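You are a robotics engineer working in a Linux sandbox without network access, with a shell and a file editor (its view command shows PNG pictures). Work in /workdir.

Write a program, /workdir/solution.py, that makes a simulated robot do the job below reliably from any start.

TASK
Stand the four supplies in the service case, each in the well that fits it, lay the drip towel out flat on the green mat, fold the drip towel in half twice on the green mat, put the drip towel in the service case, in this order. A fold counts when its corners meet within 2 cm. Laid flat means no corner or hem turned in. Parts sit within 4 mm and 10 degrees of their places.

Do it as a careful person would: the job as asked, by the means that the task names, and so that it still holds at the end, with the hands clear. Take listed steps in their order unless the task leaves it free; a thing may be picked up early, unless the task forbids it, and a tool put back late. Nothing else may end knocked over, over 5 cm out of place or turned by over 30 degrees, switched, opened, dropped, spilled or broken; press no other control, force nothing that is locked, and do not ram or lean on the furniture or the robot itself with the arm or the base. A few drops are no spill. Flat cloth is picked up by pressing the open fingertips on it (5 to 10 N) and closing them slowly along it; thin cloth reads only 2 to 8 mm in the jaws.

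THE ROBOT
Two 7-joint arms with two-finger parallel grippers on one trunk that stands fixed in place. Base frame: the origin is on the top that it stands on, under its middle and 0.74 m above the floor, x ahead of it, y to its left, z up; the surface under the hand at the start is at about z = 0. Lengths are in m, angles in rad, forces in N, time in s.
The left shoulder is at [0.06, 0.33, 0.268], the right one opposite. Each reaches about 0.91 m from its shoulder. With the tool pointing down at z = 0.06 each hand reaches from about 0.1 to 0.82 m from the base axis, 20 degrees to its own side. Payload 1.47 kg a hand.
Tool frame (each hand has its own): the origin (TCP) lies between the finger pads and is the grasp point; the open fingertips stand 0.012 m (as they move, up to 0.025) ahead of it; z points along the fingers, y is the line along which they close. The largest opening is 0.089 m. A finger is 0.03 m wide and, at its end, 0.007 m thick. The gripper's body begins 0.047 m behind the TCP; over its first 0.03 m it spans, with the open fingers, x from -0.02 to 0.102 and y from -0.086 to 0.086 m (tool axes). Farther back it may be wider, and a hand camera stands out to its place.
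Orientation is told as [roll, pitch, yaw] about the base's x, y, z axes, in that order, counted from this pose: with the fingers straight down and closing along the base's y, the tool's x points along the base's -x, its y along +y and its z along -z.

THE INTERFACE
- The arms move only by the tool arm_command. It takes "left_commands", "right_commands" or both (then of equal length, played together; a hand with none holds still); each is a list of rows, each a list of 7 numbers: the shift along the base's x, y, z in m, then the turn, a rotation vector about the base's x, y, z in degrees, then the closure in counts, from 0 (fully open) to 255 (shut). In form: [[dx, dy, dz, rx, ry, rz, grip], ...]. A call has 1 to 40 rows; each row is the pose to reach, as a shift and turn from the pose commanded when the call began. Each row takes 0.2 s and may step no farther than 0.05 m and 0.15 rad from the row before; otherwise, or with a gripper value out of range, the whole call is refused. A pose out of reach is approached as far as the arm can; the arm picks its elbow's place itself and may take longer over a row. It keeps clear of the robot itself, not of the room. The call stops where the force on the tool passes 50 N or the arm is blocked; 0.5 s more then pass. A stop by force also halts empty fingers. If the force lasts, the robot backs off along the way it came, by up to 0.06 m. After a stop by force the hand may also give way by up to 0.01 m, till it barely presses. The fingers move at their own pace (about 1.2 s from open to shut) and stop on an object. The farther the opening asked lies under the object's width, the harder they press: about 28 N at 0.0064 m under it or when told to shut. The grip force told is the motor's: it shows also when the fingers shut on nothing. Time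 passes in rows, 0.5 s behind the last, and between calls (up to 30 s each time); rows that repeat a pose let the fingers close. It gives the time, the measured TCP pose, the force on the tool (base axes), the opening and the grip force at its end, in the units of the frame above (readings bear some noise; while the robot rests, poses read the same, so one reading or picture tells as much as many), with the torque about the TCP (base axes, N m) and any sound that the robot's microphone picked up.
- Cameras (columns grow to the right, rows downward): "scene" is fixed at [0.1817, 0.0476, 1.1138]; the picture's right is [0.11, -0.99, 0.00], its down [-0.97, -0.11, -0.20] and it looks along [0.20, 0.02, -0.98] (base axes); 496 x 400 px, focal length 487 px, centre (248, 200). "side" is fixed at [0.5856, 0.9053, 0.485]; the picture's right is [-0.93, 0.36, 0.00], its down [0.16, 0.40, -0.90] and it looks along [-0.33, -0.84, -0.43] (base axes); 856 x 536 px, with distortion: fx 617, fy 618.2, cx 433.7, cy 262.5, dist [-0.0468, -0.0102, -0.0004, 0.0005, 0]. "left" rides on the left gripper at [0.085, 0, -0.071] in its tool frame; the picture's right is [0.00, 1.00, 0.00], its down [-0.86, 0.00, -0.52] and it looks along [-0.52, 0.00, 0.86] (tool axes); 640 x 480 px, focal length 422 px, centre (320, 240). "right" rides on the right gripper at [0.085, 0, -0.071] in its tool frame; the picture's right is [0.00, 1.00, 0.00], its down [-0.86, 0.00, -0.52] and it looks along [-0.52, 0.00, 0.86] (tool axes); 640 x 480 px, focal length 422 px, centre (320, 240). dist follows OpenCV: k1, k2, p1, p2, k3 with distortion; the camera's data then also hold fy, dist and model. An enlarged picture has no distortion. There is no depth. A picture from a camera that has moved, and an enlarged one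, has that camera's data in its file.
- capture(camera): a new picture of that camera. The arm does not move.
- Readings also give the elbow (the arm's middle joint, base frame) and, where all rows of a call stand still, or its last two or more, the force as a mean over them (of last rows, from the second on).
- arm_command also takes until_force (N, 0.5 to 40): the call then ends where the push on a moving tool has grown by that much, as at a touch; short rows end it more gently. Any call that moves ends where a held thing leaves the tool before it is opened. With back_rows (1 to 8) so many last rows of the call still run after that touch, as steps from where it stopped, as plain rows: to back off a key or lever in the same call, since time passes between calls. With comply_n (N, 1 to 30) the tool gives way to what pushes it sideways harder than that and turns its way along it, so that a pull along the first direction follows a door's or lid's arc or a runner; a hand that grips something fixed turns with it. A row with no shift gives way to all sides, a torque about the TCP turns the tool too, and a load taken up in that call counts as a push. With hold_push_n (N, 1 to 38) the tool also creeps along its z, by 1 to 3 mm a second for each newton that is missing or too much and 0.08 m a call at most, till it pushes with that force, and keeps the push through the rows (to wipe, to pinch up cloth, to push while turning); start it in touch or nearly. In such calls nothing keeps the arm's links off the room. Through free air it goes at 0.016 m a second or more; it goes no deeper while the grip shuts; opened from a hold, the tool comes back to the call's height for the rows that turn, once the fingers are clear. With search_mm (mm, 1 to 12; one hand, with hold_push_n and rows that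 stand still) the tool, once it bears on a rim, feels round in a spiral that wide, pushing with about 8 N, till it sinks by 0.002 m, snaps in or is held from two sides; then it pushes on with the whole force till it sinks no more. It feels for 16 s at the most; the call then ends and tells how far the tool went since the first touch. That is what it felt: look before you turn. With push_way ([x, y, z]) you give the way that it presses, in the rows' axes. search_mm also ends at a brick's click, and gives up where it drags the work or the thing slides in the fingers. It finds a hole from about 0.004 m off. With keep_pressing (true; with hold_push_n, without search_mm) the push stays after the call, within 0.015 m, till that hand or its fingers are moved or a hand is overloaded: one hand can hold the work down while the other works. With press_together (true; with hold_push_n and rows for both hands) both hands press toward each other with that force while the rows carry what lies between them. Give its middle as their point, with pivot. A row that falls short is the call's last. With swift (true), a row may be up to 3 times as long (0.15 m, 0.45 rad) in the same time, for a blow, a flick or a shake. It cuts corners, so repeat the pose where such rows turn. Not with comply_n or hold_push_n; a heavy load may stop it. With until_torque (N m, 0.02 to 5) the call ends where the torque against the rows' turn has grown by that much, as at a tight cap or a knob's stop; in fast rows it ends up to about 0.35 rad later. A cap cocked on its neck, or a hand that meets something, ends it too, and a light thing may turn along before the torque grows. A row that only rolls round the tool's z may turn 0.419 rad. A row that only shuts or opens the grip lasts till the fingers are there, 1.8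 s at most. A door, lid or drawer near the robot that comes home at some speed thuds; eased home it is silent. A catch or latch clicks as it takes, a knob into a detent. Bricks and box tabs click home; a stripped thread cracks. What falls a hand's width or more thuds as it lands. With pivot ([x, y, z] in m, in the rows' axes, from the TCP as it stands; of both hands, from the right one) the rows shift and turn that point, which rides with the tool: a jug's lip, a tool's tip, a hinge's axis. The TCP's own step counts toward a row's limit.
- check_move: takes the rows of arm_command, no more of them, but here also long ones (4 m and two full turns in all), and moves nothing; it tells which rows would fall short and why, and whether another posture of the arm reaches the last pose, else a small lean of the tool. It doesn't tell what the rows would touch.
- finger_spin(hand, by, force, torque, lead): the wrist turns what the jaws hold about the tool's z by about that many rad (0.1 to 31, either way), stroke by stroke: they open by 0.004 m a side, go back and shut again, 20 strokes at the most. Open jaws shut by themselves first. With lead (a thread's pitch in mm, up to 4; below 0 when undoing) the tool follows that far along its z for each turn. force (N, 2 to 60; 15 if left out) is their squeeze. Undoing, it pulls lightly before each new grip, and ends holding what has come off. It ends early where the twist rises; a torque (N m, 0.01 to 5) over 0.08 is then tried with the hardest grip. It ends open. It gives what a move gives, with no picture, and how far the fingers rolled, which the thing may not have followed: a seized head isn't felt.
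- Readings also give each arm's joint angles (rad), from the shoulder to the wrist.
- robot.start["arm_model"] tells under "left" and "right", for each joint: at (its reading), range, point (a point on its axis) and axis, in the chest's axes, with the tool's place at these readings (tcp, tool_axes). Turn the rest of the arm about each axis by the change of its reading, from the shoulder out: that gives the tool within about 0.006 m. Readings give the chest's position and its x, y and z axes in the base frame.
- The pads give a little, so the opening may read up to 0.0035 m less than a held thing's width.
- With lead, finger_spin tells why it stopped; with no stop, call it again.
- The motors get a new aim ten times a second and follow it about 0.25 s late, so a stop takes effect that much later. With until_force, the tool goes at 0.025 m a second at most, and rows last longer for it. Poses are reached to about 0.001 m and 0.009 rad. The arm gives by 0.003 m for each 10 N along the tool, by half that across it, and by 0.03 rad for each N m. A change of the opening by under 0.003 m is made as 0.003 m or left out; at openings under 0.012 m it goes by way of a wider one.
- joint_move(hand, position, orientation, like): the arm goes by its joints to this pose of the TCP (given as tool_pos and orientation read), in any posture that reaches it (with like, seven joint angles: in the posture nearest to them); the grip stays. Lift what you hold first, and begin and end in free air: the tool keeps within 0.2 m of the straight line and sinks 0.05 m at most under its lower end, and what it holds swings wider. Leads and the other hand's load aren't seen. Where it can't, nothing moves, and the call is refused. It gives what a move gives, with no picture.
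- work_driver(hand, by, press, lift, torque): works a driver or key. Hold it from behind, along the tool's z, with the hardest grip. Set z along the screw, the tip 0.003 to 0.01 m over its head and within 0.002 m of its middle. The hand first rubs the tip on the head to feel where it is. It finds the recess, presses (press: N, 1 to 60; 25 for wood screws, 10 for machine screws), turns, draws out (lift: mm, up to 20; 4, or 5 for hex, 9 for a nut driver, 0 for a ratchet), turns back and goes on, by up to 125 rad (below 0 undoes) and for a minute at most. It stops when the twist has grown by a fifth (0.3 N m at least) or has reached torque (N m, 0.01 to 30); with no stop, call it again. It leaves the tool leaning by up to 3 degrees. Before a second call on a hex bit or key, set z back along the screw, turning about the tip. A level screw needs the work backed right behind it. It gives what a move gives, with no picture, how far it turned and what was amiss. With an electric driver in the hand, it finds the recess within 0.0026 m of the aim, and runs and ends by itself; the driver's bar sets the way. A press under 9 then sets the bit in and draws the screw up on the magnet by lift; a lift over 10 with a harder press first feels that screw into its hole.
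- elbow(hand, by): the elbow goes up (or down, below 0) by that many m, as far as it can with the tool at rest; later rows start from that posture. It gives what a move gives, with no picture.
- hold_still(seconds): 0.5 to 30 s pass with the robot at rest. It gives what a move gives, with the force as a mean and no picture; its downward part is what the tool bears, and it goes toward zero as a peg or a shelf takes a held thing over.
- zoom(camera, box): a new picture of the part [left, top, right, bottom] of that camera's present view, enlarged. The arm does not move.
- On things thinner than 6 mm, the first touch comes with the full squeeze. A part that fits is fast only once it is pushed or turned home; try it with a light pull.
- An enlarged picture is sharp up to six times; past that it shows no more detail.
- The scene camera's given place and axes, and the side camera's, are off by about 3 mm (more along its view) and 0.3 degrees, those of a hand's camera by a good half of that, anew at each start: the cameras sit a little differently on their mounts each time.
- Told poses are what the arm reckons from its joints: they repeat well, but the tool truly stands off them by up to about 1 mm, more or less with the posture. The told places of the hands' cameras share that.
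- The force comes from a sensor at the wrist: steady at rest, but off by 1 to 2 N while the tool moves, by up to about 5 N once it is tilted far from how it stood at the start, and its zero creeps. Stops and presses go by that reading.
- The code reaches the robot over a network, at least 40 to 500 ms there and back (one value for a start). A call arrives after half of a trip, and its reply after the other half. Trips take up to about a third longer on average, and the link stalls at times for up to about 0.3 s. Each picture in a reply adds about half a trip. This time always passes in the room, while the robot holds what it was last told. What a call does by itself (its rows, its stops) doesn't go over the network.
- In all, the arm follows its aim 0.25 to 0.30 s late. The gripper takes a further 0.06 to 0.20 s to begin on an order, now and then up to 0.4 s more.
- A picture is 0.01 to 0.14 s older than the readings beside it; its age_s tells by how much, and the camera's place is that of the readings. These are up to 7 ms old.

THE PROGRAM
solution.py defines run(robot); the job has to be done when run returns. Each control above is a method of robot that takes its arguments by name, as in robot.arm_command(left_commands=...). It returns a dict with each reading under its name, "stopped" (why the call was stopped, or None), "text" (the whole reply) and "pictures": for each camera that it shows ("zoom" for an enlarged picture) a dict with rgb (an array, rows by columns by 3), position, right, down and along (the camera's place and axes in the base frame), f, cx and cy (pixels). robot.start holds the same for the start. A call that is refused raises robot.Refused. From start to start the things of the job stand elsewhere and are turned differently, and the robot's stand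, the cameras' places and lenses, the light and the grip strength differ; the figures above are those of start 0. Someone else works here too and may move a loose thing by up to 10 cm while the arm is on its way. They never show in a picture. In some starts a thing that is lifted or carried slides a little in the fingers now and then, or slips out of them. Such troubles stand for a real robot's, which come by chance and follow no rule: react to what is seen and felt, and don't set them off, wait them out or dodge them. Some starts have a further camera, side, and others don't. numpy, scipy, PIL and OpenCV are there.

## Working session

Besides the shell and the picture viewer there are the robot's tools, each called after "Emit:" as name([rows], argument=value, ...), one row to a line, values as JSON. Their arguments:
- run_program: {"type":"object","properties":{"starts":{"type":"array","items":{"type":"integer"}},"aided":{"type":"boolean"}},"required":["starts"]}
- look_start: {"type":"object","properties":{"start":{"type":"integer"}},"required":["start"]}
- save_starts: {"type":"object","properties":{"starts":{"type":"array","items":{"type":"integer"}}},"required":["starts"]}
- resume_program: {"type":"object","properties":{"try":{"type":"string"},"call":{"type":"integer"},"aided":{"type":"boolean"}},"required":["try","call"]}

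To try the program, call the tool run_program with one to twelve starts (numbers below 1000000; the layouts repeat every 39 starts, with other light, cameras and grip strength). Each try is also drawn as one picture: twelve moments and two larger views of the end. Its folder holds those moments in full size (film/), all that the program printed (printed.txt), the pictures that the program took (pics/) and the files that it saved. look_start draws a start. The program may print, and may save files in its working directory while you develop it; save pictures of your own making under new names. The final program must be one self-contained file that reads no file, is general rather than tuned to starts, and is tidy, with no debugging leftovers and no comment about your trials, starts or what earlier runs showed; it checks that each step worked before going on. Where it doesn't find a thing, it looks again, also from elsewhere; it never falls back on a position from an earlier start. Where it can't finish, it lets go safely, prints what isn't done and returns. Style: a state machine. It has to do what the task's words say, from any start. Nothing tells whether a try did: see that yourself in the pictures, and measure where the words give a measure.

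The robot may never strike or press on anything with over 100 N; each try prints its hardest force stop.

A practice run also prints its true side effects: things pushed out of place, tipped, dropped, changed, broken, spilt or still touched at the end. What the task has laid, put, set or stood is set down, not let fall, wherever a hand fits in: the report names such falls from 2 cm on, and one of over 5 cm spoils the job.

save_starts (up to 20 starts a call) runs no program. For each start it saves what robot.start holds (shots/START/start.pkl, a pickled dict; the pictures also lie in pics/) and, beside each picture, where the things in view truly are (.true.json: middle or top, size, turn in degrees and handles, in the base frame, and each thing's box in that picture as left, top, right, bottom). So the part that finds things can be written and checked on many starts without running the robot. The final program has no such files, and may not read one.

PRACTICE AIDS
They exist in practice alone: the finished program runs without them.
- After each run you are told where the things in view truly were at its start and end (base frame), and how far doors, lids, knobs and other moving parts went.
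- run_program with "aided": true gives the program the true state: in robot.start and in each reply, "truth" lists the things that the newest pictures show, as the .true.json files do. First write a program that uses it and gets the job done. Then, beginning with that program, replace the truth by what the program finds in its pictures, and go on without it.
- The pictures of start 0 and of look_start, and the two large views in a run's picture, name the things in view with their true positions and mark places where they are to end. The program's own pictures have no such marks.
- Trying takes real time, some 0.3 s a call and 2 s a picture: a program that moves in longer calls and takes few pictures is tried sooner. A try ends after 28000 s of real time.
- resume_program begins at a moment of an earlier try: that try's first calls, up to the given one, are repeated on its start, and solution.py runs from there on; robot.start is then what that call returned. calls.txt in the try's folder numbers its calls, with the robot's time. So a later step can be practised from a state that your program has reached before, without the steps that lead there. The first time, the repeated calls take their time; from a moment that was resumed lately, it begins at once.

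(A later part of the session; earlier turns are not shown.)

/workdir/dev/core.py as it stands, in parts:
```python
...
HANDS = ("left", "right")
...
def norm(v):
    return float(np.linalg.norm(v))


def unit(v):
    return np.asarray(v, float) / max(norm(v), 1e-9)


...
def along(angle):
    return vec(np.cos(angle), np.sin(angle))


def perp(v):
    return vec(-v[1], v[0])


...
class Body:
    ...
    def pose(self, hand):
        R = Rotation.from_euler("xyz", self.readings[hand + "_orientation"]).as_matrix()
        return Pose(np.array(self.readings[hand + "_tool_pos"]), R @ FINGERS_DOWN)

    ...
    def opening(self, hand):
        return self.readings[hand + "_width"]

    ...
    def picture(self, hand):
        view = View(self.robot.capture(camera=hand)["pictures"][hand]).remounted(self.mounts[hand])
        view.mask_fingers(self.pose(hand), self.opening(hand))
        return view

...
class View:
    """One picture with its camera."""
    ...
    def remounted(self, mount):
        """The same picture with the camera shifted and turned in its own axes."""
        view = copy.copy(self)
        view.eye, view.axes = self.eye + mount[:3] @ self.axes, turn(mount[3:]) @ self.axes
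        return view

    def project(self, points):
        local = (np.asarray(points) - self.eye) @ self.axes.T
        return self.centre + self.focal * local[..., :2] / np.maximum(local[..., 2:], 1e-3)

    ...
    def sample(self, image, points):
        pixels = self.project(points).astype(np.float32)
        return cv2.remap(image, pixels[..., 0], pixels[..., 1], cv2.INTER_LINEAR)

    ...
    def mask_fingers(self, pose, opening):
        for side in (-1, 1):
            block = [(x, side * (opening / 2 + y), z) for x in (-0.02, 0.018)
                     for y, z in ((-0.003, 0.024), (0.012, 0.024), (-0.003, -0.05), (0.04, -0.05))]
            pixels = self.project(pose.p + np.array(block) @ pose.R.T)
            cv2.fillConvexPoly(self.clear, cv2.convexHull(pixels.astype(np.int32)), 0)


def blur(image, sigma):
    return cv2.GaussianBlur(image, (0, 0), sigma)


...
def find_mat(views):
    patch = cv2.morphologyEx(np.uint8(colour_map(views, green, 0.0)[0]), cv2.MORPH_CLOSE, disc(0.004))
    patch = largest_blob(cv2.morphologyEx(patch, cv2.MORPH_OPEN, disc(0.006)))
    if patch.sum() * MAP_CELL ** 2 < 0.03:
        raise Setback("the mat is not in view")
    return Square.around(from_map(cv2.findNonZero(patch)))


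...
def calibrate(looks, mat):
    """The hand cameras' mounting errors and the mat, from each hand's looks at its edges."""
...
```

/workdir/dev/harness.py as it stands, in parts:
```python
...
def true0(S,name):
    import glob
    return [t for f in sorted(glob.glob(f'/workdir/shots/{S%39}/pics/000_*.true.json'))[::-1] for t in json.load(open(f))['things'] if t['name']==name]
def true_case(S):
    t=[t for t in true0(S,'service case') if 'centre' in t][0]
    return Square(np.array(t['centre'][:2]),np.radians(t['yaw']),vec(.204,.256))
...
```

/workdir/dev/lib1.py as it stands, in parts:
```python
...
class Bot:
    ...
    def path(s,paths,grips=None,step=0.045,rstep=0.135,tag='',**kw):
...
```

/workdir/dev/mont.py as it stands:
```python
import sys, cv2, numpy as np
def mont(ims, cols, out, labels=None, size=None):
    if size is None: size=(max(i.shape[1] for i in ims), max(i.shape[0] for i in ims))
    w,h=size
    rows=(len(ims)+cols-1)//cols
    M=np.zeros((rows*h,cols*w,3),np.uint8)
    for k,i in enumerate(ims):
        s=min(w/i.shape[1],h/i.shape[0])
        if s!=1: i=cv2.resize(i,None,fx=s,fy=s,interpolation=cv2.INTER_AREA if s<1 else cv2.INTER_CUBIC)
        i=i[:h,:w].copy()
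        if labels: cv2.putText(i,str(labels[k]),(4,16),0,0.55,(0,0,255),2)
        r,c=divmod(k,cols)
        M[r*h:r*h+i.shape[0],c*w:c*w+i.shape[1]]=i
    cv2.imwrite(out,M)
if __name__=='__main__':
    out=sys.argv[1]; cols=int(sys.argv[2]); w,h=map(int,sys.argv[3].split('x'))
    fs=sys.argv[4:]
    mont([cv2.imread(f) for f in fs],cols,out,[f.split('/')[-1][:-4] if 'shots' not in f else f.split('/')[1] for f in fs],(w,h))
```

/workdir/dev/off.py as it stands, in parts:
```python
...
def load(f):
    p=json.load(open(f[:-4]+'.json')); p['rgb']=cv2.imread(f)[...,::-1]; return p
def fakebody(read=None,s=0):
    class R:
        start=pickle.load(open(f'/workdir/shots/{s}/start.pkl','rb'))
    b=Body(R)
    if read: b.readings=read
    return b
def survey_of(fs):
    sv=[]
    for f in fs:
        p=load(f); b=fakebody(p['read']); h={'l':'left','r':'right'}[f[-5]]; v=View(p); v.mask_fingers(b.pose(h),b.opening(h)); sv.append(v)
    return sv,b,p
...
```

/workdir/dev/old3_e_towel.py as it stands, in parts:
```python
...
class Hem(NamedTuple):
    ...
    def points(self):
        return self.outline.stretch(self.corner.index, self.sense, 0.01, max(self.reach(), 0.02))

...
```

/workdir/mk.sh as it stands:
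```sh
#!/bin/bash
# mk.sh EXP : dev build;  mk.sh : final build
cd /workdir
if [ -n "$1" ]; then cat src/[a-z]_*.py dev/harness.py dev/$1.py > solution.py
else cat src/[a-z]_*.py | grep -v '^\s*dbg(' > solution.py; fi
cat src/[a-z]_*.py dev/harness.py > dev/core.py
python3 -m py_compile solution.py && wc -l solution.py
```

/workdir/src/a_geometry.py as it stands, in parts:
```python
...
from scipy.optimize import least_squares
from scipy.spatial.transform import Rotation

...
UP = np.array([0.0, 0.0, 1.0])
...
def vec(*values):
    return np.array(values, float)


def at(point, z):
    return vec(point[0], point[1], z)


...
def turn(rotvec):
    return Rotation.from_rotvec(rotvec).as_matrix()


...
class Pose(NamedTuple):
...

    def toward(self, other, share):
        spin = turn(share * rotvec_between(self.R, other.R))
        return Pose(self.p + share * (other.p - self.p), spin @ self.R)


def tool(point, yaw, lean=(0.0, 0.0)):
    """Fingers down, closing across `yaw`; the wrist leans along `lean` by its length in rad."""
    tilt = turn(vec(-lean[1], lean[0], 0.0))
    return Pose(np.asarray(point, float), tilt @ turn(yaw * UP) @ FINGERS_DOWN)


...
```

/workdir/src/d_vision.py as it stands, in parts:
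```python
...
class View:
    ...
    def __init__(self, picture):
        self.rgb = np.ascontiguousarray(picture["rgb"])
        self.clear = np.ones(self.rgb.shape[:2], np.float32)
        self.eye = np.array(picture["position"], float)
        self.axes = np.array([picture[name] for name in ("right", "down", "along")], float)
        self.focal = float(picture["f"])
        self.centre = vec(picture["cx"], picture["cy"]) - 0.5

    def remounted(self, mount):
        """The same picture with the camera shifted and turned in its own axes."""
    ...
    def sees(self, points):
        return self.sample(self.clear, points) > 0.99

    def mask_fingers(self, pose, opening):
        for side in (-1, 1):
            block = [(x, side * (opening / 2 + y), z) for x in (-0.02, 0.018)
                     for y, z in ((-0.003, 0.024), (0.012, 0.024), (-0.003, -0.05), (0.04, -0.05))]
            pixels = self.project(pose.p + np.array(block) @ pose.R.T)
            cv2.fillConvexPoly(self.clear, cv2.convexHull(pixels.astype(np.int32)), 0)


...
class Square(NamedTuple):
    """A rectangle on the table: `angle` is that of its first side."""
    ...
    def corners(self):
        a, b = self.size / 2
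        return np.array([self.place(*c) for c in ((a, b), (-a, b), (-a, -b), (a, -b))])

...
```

View /workdir/dev/m0.png

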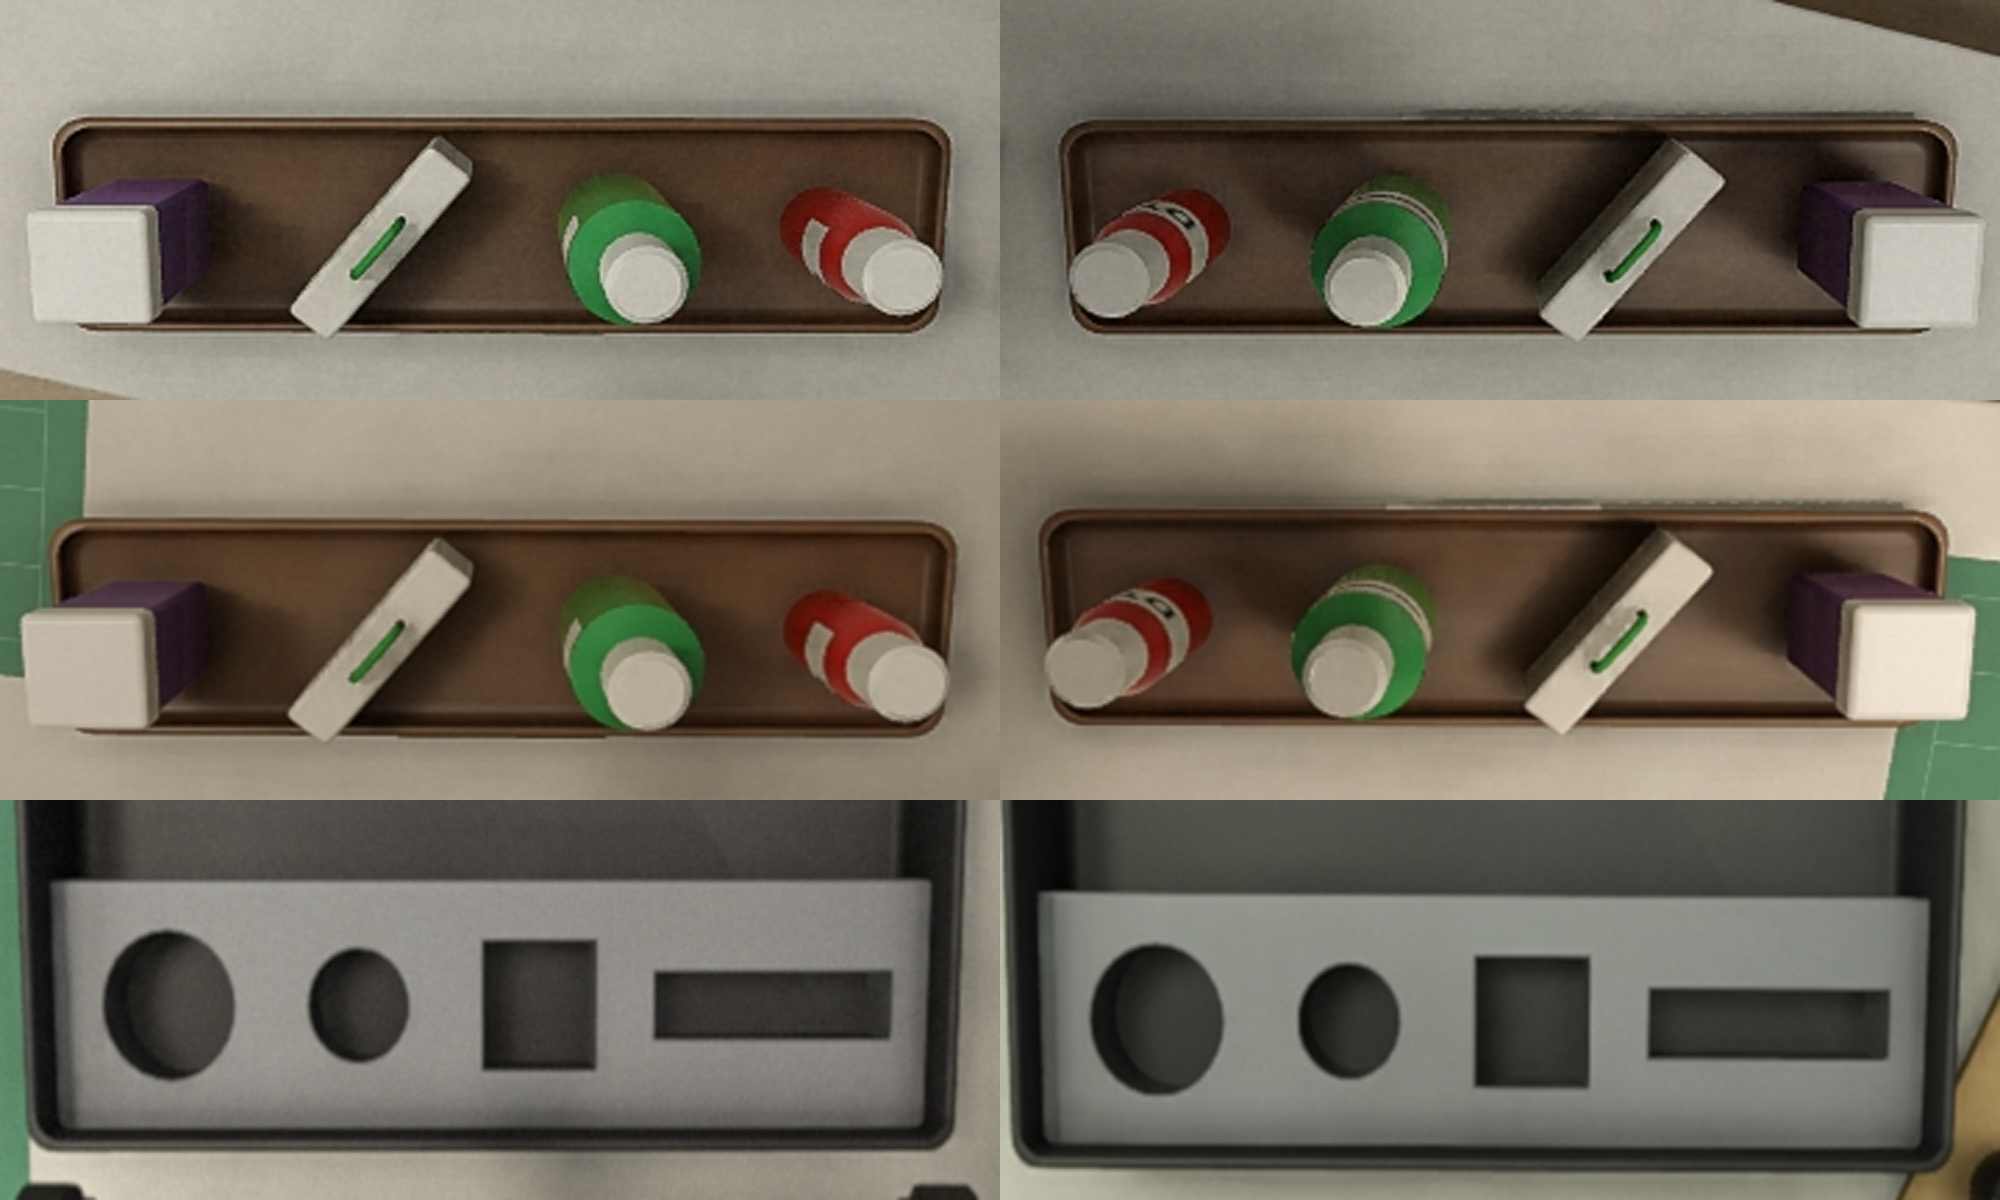

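```bash
cd /workdir; cat > dev/sup0.py <<'E'
from off import *
import functools
@functools.lru_cache(None)
def mounts_of(d):
    f=d+'mounts.pkl'
    if os.path.exists(f): return pickle.load(open(f,'rb'))
    fs=sorted(glob.glob(d+'x*_cal_?.png')); sv,_,_=survey_of(fs)
    looks={h:[v for v,f_ in zip(sv,fs) if f_[-5]==h[0]] for h in HANDS}
    core.log=lambda *a:None
    m,mat=calibrate(looks,find_mat([looks[h][0] for h in HANDS])); core.log=print
    pickle.dump((m,tuple(mat)),open(f,'wb')); return m,tuple(mat)
def view_of(f):
    d=os.path.dirname(f)+'/'; m,_=mounts_of(d); p=load(f); b=fakebody(p['read']); h={'l':'left','r':'right'}[f[-5]]
    v=View(p).remounted(m[h]); v.mask_fingers(b.pose(h),b.opening(h)); return v,p
E
cat > dev/sup1.py <<'E'
from sup0 import *
# measure wells: holes' sub-pixel rims in each picture -> fit common model with free height
R=[]
for S in (0,1,2,3,4,5,6,7,8,13,20,26):
    c=true_case(S)
    for f in sorted(glob.glob(f'/workdir/runs/024_start{S}/x*_wells_l.png')):
        v,p=view_of(f); g=blur(np.float32(v.rgb.mean(2)),0.5)
        u,w=np.mgrid[-0.11:0.11:0.0002,-0.135:-0.07:0.0002]
        for z in (0.02,):
            P=np.dstack([c.centre+u[...,None]*along(c.angle)+w[...,None]*perp(along(c.angle)),0*u+z]); im=v.sample(g,P)
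            hi=np.median(im[100:1000,235:250]); lo=np.percentile(im[100:1000,130:190],30)
            n,l,st,ce=cv2.connectedComponentsWithStats(np.uint8(im<(hi+lo)/2))
            H=[(ce[i][1]*0.2-110,ce[i][0]*0.2-135,st[i][3]*0.2,st[i][2]*0.2,2*np.sqrt(st[i][4]/np.pi)*0.2) for i in range(1,n) if 8000<st[i][4]<25000 and st[i][2]<170 and st[i][0]>5]
            H=np.array(sorted(H))
            if len(H)==4: print(S,round(v.eye[2],3),np.round(H[:,0]-H[:,0].mean(),1),np.round(H[:,0].mean(),1),np.round(H[:,1],1),np.round(H[:,2],1),np.round(H[:,3],1),'span',round(H[-1,0]-H[0,0],2)); R.append(H)
R=np.array(R); print(R.mean(0))
for S in (3,):
    print(true0(S,'service case'))
E
cd dev && python3 sup1.py
```

```text
0 0.244 [-65.7 -22.9  17.8  70.9] -8.8 [ -99.3  -99.5  -99.7 -100.2] [30.  23.  26.6 54.4] [30.  23.2 26.8 14.4] span 136.58
1 0.238 [-66.  -23.   17.9  71.1] -7.7 [-100.2 -100.3 -100.5 -100.7] [30.  22.8 26.2 54.4] [29.8 23.  26.  14.4] span 137.17
1 0.238 [-66.1 -23.   18.1  71. ] -7.3 [-98.8 -98.9 -99.1 -99.2] [29.2 22.2 26.  54.4] [29.4 22.4 26.2 14.2] span 137.18
2 0.238 [-65.1 -22.6  17.7  70. ] -5.4 [-101.2 -100.9 -100.5 -100.3] [29.6 22.8 26.4 53.4] [29.6 22.8 26.4 14. ] span 135.16
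3 0.238 [-65.2 -22.8  17.8  70.3] -9.2 [-99.6 -99.5 -99.5 -99.3] [29.4 22.8 26.  54. ] [29.8 22.8 26.  14.4] span 135.5
3 0.237 [-65.3 -22.7  17.9  70.1] -5.0 [-100.5 -100.5 -100.5 -100.3] [29.8 22.8 26.  53.4] [29.6 22.8 26.4 14.2] span 135.39
4 0.236 [-65.6 -22.9  17.8  70.6] -7.5 [-100.6 -100.7 -100.8 -101.1] [30.  23.2 26.2 54. ] [30.2 22.8 26.2 14.4] span 136.24
4 0.237 [-65.7 -22.8  17.8  70.7] -7.9 [-100.  -100.1 -100.3 -100.4] [30.4 23.  26.6 53.8] [30.6 23.2 26.4 14.2] span 136.43
5 0.245 [-66. -23.  18.  71.] -7.2 [-101.2 -101.  -100.9 -100.7] [30.2 22.8 26.2 54.4] [30.2 23.  26.4 14.2] span 137.04
5 0.244 [-66.4 -23.2  18.1  71.5] -6.2 [-102.4 -102.3 -102.2 -102.1] [30.  22.8 26.2 54.6] [30.  22.8 26.2 14.4] span 137.85
6 0.235 [-65.2 -22.6  17.8  70.1] -5.8 [-102.1 -101.8 -101.4 -101. ] [29.6 22.8 26.  53.6] [29.6 23.  26.4 14.2] span 135.38
7 0.243 [-65.8 -22.9  18.   70.8] -7.3 [ -99.5  -99.7 -100.  -100.1] [29.6 22.8 26.2 54.2] [29.8 22.8 26.2 14.2] span 136.62
7 0.243 [-65.8 -22.8  18.   70.6] -6.9 [-100.5 -100.7 -100.9 -101. ] [29.6 22.6 26.  53.8] [29.6 22.6 26.4 14.2] span 136.46
8 0.239 [-66.  -22.9  18.   70.9] -4.3 [-100.1 -100.3 -100.5 -100.5] [30.  23.  26.4 54.2] [30.  22.8 26.4 14.4] span 136.96
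8 0.239 [-65.7 -22.8  17.9  70.6] -9.1 [-101.2 -101.2 -101.3 -101.4] [29.6 23.  26.6 54.2] [29.6 22.8 26.4 14.2] span 136.24
13 0.239 [-65.4 -22.7  18.   70. ] -7.2 [-101.4 -101.2 -101.  -101.2] [30.2 23.2 26.4 53.8] [30.2 23.2 26.4 14.2] span 135.38
13 0.239 [-65.8 -22.9  18.   70.7] -5.2 [-101.  -100.8 -100.6 -100.4] [30.  23.  26.2 54.2] [30.2 23.  26.2 14.4] span 136.43
20 0.241 [-66.  -23.   17.9  71.1] -8.0 [-101.2 -101.1 -101.2 -101.1] [29.8 22.8 26.2 54.4] [29.8 22.8 26.2 14.2] span 137.05
20 0.242 [-66.1 -23.   18.   71. ] -6.4 [-101.6 -101.6 -101.6 -101.5] [29.6 22.6 25.8 54. ] [29.6 22.6 26.  14. ] span 137.07
26 0.24 [-65.6 -22.8  17.9  70.5] -5.0 [-99.  -99.2 -99.6 -99.8] [30.  23.  26.2 54. ] [30.  23.2 26.4 14.4] span 136.08
26 0.239 [-65.4 -22.9  17.8  70.5] -6.9 [-100.7 -101.  -101.2 -101.5] [29.4 22.6 26.  54.2] [29.6 22.8 26.2 14.4] span 135.95
[[ -72.597 -100.572   29.81    29.867   29.738]
 [ -29.746 -100.593   22.838   22.876   22.802]
 [  11.035 -100.633   26.21    26.295   29.328]
 [  63.792 -100.665   54.067   14.267   30.836]]
[{'name': 'service case', 'centre': [0.355, 0.29, 0.015], 'size': [0.204, 0.256, 0.03], 'yaw': 90.0, 'tilt': 0, 'foot_top_z': [0.0, 0.03], 'box': [524, 257, 717, 344]}, {'name': 'service case', 'top': [0.331, 0.29, 0.004], 'size': [0.196, 0.199], 'yaw': 90.0}, {'name': 'service case', 'centre': [0.355, 0.29, 0.015], 'size': [0.204, 0.256, 0.03], 'yaw': 90.0, 'tilt': 0, 'foot_top_z': [0.0, 0.03], 'box': [274, 94, 390, 199]}, {'name': 'service case', 'top': [0.331, 0.29, 0.004], 'size': [0.196, 0.199], 'yaw': 90.0}, {'name': 'service case', 'centre': [0.355, 0.29, 0.015], 'size': [0.204, 0.256, 0.03], 'yaw': 90.0, 'tilt': 0, 'foot_top_z': [0.0, 0.03], 'box': [616, 137, 640, 214]}, {'name': 'service case', 'top': [0.331, 0.29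, 0.004], 'size': [0.196, 0.199], 'yaw': 90.0}, {'name': 'service case', 'centre': [0.355, 0.29, 0.015], 'size': [0.204, 0.256, 0.03], 'yaw': 90.0, 'tilt': 0, 'foot_top_z': [0.0, 0.03], 'box': [182, 0, 459, 137]}, {'name': 'service case', 'top': [0.331, 0.29, 0.004], 'size': [0.196, 0.199], 'yaw': 90.0}]
```

```bash
cd /workdir; python3 - <<'E'
import sys; sys.path.insert(0,'dev')
from off import *
from mont import mont
ims=[];lab=[];c=[]
for S in range(40):
    st=pickle.load(open(f'shots/{S}/start.pkl','rb'))
    t=true0(S,'power bridge')
    if 'side' in st['pictures'] and t:
        v=View(st['pictures']['side']); P=np.array(t[0]['centre']); c.append((norm(P-v.eye)/v.focal*(1+3*abs(unit(P-v.eye)[1])**2),S,v,P))
for d,S,v,P in sorted(c,key=lambda x:x[0])[:6]:
    u=v.project(P).astype(int); im=np.pad(v.rgb,((90,90),(130,130),(0,0)))[u[1]+25:u[1]+135,u[0]+20:u[0]+240,::-1]
    ims.append(cv2.resize(im,(1000,500),interpolation=cv2.INTER_CUBIC)); lab.append(str(S))
mont(ims,2,'dev/m0.png',lab,(1000,500))
E
```

```text
(no output)
```

View /workdir/dev/m0.png

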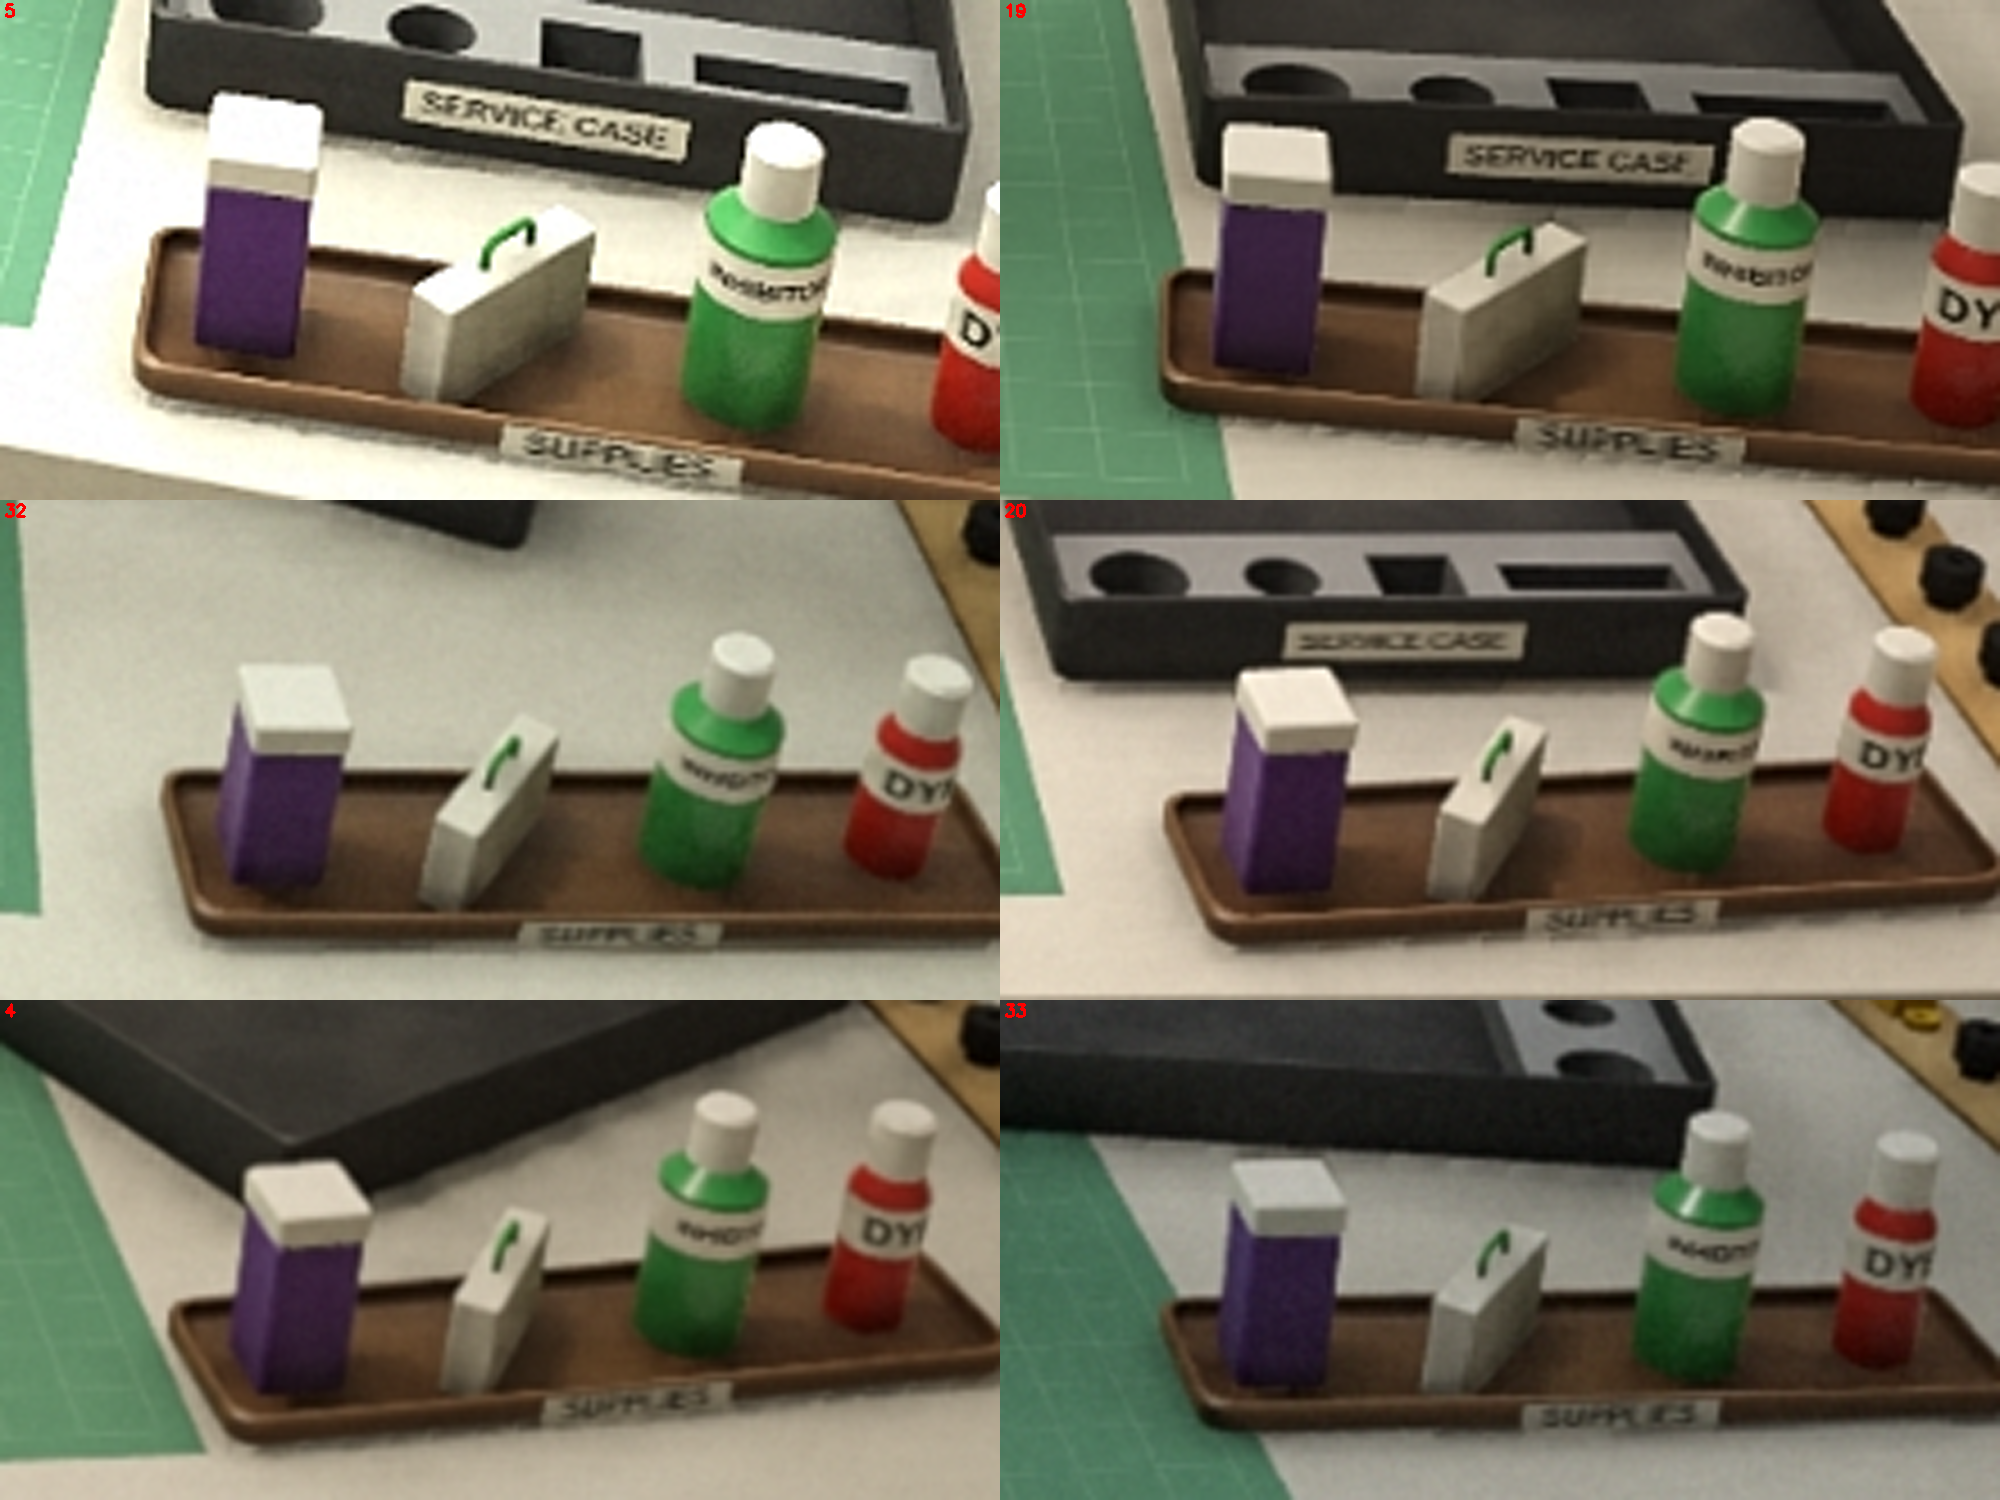

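```bash
cd /workdir; git init -q 2>/dev/null; mv src/e_towel.py src/g_towel.py; python3 - <<'E'
import re
s=open('src/a_geometry.py').read()
s=s.replace("from scipy.spatial.transform import Rotation","from scipy.spatial import ConvexHull\nfrom scipy.spatial.transform import Rotation")
s=s.replace('''    def toward(self, other, share):''','''    def spun(self, angle):
        return Pose(self.p, turn(angle * UP) @ self.R)

    def place(self, points):
        return self.p + points @ self.R.T

    def local(self, points):
        return (points - self.p) @ self.R

    def times(self, other):
        return Pose(self.place(other.p), self.R @ other.R)

    def inverse(self):
        return Pose(-self.p @ self.R, self.R.T)

    def toward(self, other, share):''')
s=s.replace('''def tool(point, yaw''','''def upright(point, yaw):
    return Pose(np.asarray(point, float), turn(yaw * UP))


def tool(point, yaw''')
open('src/a_geometry.py','w').write(s)
s=open('src/d_vision.py').read()
s=s.replace('''        self.centre = vec(picture["cx"], picture["cy"]) - 0.5
''','''        self.centre = vec(picture["cx"], picture["cy"]) - 0.5
        self.edge_maps = {}
''')
s=s.replace('''    def mask_fingers(self''','''    def edge_map(self, sigma):
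        """At each pixel the squared slope of the colour, as a vector at twice its angle."""
        if sigma not in self.edge_maps:
            down, right = np.gradient(blur(np.float32(self.rgb), sigma) * sigma ** 0.7, axis=(0, 1))
            self.edge_maps[sigma] = np.dstack([(right ** 2 - down ** 2).mean(2), (2 * right * down).mean(2)])
        return self.edge_maps[sigma]

    def mask_fingers(self''')
s=s.replace("self.project(pose.p + np.array(block) @ pose.R.T)","self.project(pose.place(np.array(block)))")
open('src/d_vision.py','w').write(s)
E
cat > src/e_models.py <<'E'

# ---------------------------------------------------------------- fitting rigid things to pictures

def ring(size, z, centre=(0.0, 0.0)):
    """Corner points of a level circle of one size, or a level rectangle of two."""
    if np.isscalar(size):
        flat = size / 2 * np.array([along(angle) for angle in np.arange(32) * np.pi / 16])
    else:
        flat = Square(vec(0, 0), 0.0, np.array(size)).corners()
    return np.column_stack([flat + centre, np.full(len(flat), z)])


def dots(starts, ends):
    """Points about 2 mm apart on the segments, with their directions and their segments' numbers."""
    counts = np.ceil(np.linalg.norm(ends - starts, axis=1) / 0.0028).astype(int)
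    owners = np.repeat(np.arange(len(starts)), counts)
    shares = np.concatenate([(np.arange(count) + 0.5) / count for count in counts])
    return starts[owners] + shares[:, None] * (ends - starts)[owners], (ends - starts)[owners], owners


class Solid:
    """The convex body that some rings of points span."""

    def __init__(self, *rings):
        hull = ConvexHull(np.vstack(rings))
        self.normals, self.offsets = hull.equations[:, :3], hull.equations[:, 3]
        edges = np.array([(face, other, *np.delete(hull.simplices[face], k))
                          for face, others in enumerate(hull.neighbors) for k, other in enumerate(others)
                          if face < other and self.normals[face] @ self.normals[other] < 0.9999])
        self.spots, self.ways, owners = dots(hull.points[edges[:, 2]], hull.points[edges[:, 3]])
        self.faces = edges[owners, :2]
        self.sharp = self.normals[self.faces].prod(1).sum(1) < 0.9

    def heights(self, points):
        return points @ self.normals.T + self.offsets

    def edges(self, eye):
        first, second = (self.heights(eye) > 0)[self.faces].T
        shown = (first != second) | (first & second & self.sharp)
        return self.spots[shown], self.ways[shown]

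    def hides(self, eye, points, margin):
        start, end = self.heights(points) - margin, self.heights(eye) - margin
        crossing = start / (start - end + 1e-12)
        return np.where(end < start, crossing, 0).max(1).clip(0) < np.where(end > start, crossing, 1).min(1)


class Model:
    """A rigid thing in its own axes: its solids, and closed lines that show on it."""

    def __init__(self, solids, lines=()):
        self.solids = solids
        self.marks = [dots(line, np.roll(line, 1, 0))[:2] for line in lines]

    def edges(self, eye):
        spots, ways = map(np.vstack, zip(*[solid.edges(eye) for solid in self.solids], *self.marks))
        shown = ~self.hides(eye, spots, -0.0002)
        return spots[shown], ways[shown]

    def hides(self, eye, points, margin):
        return np.any([np.zeros(len(points))] + [solid.hides(eye, points, margin) for solid in self.solids], 0)

    def distance(self, points):
        return min(solid.heights(points).max(1).min() for solid in self.solids)


class Thing(NamedTuple):
    """A model in its place, and how well the pictures bear that out."""
    model: Model
    pose: Pose
    score: float = 0.0

    def distance(self, points):
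        return self.model.distance(self.pose.local(points))

    def sight(self, view, others):
        """The points of its edges that the view should show, and twice the angle of the slope there."""
        spots, ways = self.model.edges(self.pose.local(view.eye))
        spots, ways = self.pose.place(spots), ways @ self.pose.R.T
        shown = view.sees(spots[None])[0]
        for other in others:
            shown &= ~other.model.hides(other.pose.local(view.eye), other.pose.local(spots), 0.001)
        run = view.project(spots + 0.01 * ways) - view.project(spots)
        return spots[shown], 2 * np.arctan2(run[shown, 0], -run[shown, 1])

    def match(self, sights, trials, sigma):
        """For each trial shift and turn, the mean strength of the pictures' edges under its own."""
        total, count, turns = 0.0, 8, turn(trials[:, 3:]).transpose(0, 2, 1)
        for view, spots, angles in sights:
            slopes = view.sample(view.edge_map(sigma), self.pose.p + trials[:, None, :3] + (spots - self.pose.p) @ turns)
            strength = np.sqrt(np.clip(slopes[..., 0] * np.cos(angles) + slopes[..., 1] * np.sin(angles), 0, None))
            total, count = total + (strength / (strength + 7)).sum(1), count + len(spots)
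        return total / count + np.zeros(len(trials))

    def fitted(self, views, spans, others=(), tries=600):
        """The thing where it matches the pictures best, within `spans` of shift and turn along the base's axes."""
        sights = [(view, *self.sight(view, others)) for view in views]
        sights = [sight for sight in sights if len(sight[1])]
        random, spans = np.random.default_rng(0), np.array(spans)
        trials = np.vstack([np.zeros(6), random.uniform(-1, 1, (tries, 6))])
        for step in range(14):
            scores = self.match(sights, trials * spans, 1.8 if step < 3 else 0.9)
            scores -= 0.01 * (trials[:, spans > 0] ** 2).sum(1)
            best = trials[np.argsort(-scores)[:12]]
            a, b, c = best[random.integers(12, size=(3, 70))]
            trials = np.vstack([best, a + 0.7 * (b - c) + random.normal(0, 0.15 * 0.75 ** step, a.shape)])
        shift = best[0] * spans
        return Thing(self.model, Pose(self.pose.p + shift[:3], turn(shift[3:]) @ self.pose.R), scores.max())
E
cat > dev/sup2.py <<'E'
from sup0 import *
def mk(kind,q):
    if kind=='test strip tub': return Model([Solid(ring((q[0],)*2,0),ring((q[0],)*2,q[1])),Solid(ring((q[2],)*2,q[1]),ring((q[2],)*2,q[3]))])
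    if kind=='power bridge': return Model([Solid(ring((q[0],q[1]),0),ring((q[0],q[1]),q[2]))])
    return Model([Solid(ring(q[0],0),ring(q[0],q[1]),ring(q[4],q[2])),Solid(ring(q[3],q[2]),ring(q[3],q[5]))])
Q={'test strip tub':[24,48,25,56],'power bridge':[52,12,30],'inhibitor bottle':[28,48,55,17,16,71],'dye dropper':[21,44,48,16,15,64]}
def draw(v,things,name=None,others=(),k=3,box=None):
    im=cv2.resize(v.rgb[...,::-1],None,fx=k,fy=k,interpolation=cv2.INTER_CUBIC); U=[]
    for t in things:
        sp,_=t.sight(v,[o for o in list(things)+list(others) if o is not t]); u=(v.project(sp)+0.5)*k-0.5; U.append(u)
        for x in u: cv2.circle(im,tuple(np.round(x).astype(int)),1,(255,0,255),-1)
    U=np.vstack(U); a=np.maximum(U.min(0)-25,0).astype(int); b=(U.max(0)+25).astype(int)
    return im[a[1]:b[1],a[0]:b[0]]
if __name__=='__main__':
    from mont import mont
    data=[]
    for S in (0,1,2,3,4,5,6,7,8,13,20,26):
        for f in sorted(glob.glob(f'/workdir/runs/024_start{S}/x*_tray_l.png')):
            v,p=view_of(f); data.append((S,v,{n:upright(at(TT(p,n)['centre'],0.004),np.radians(TT(p,n)['yaw'])) for n in Q if TT(p,n)}))
    t0=time.time(); ims=[]
    for n,q in Q.items():
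        q=np.array(q,float); T=[(v,P[n]) for S,v,P in data if n in P]; rz=0.05*(len(q)<6)
        for it in range(2):
            m=mk(n,q/1000); F=[Thing(m,P).fitted([v],(.005,.005,0,0,0,rz)) for v,P in T]
            print(n,q,'score',np.round([f.score for f in F],2).min(),np.mean([f.score for f in F]).round(3),'err',np.std([(f.pose.p-P.p)[:2] for f,(v,P) in zip(F,T)],0)*1000,time.time()-t0)
            def val(q):
                m=mk(n,q/1000); tr=np.zeros((25,6)); tr[:,:2]=np.mgrid[-2:3,-2:3].reshape(2,-1).T*0.00025
                return np.mean([(lambda t:t.match([(v,*t.sight(v,()))],tr,0.9).max())(Thing(m,f.pose)) for f,(v,P) in zip(F,T)])
            for k in range(len(q)):
                ds=np.array([-1,-0.5,0,0.5,1])*(1 if q[k]<29 or (k==0) else 2); q[k]+=ds[np.argmax([val(q+d*np.eye(len(q))[k]) for d in ds])]
        print('   ->',q)
        ims+=[draw(v,[f],k=4) for f,(v,P) in list(zip(F,T))[:5]]
    mont(ims,5,'/workdir/dev/m0.png',['']*20,(360,360))
E
./mk.sh exp18; cd dev; python3 sup2.py
```

```text
1489 solution.py
test strip tub [24. 48. 25. 56.] score 0.4 0.436 err [1.013 1.246] 1.8113291263580322
test strip tub [23. 48. 24. 55.] score 0.45 0.493 err [1.018 1.17 ] 2.4414777755737305
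   -> [22.5 46.  24.  55. ]
power bridge [52. 12. 30.] score 0.56 0.649 err [1.006 1.272] 3.085325002670288
power bridge [51.  11.5 28. ] score 0.53 0.659 err [0.951 1.253] 3.5261731147766113
   -> [51.5 12.  27. ]
inhibitor bottle [28. 48. 55. 17. 16. 71.] score 0.53 0.583 err [0.766 1.185] 4.11251163482666
inhibitor bottle [28.  48.  56.  16.  16.5 69. ] score 0.56 0.624 err [0.765 1.194] 5.297064781188965
   -> [28.  48.  55.  16.  16.5 69. ]
dye dropper [21. 44. 48. 16. 15. 64.] score 0.5 0.575 err [0.944 1.131] 6.483754873275757
dye dropper [21.  42.  49.  15.5 16.  63. ] score 0.51 0.601 err [0.904 1.092] 8.172886610031128
   -> [21. 43. 49. 16. 16. 62.]
```

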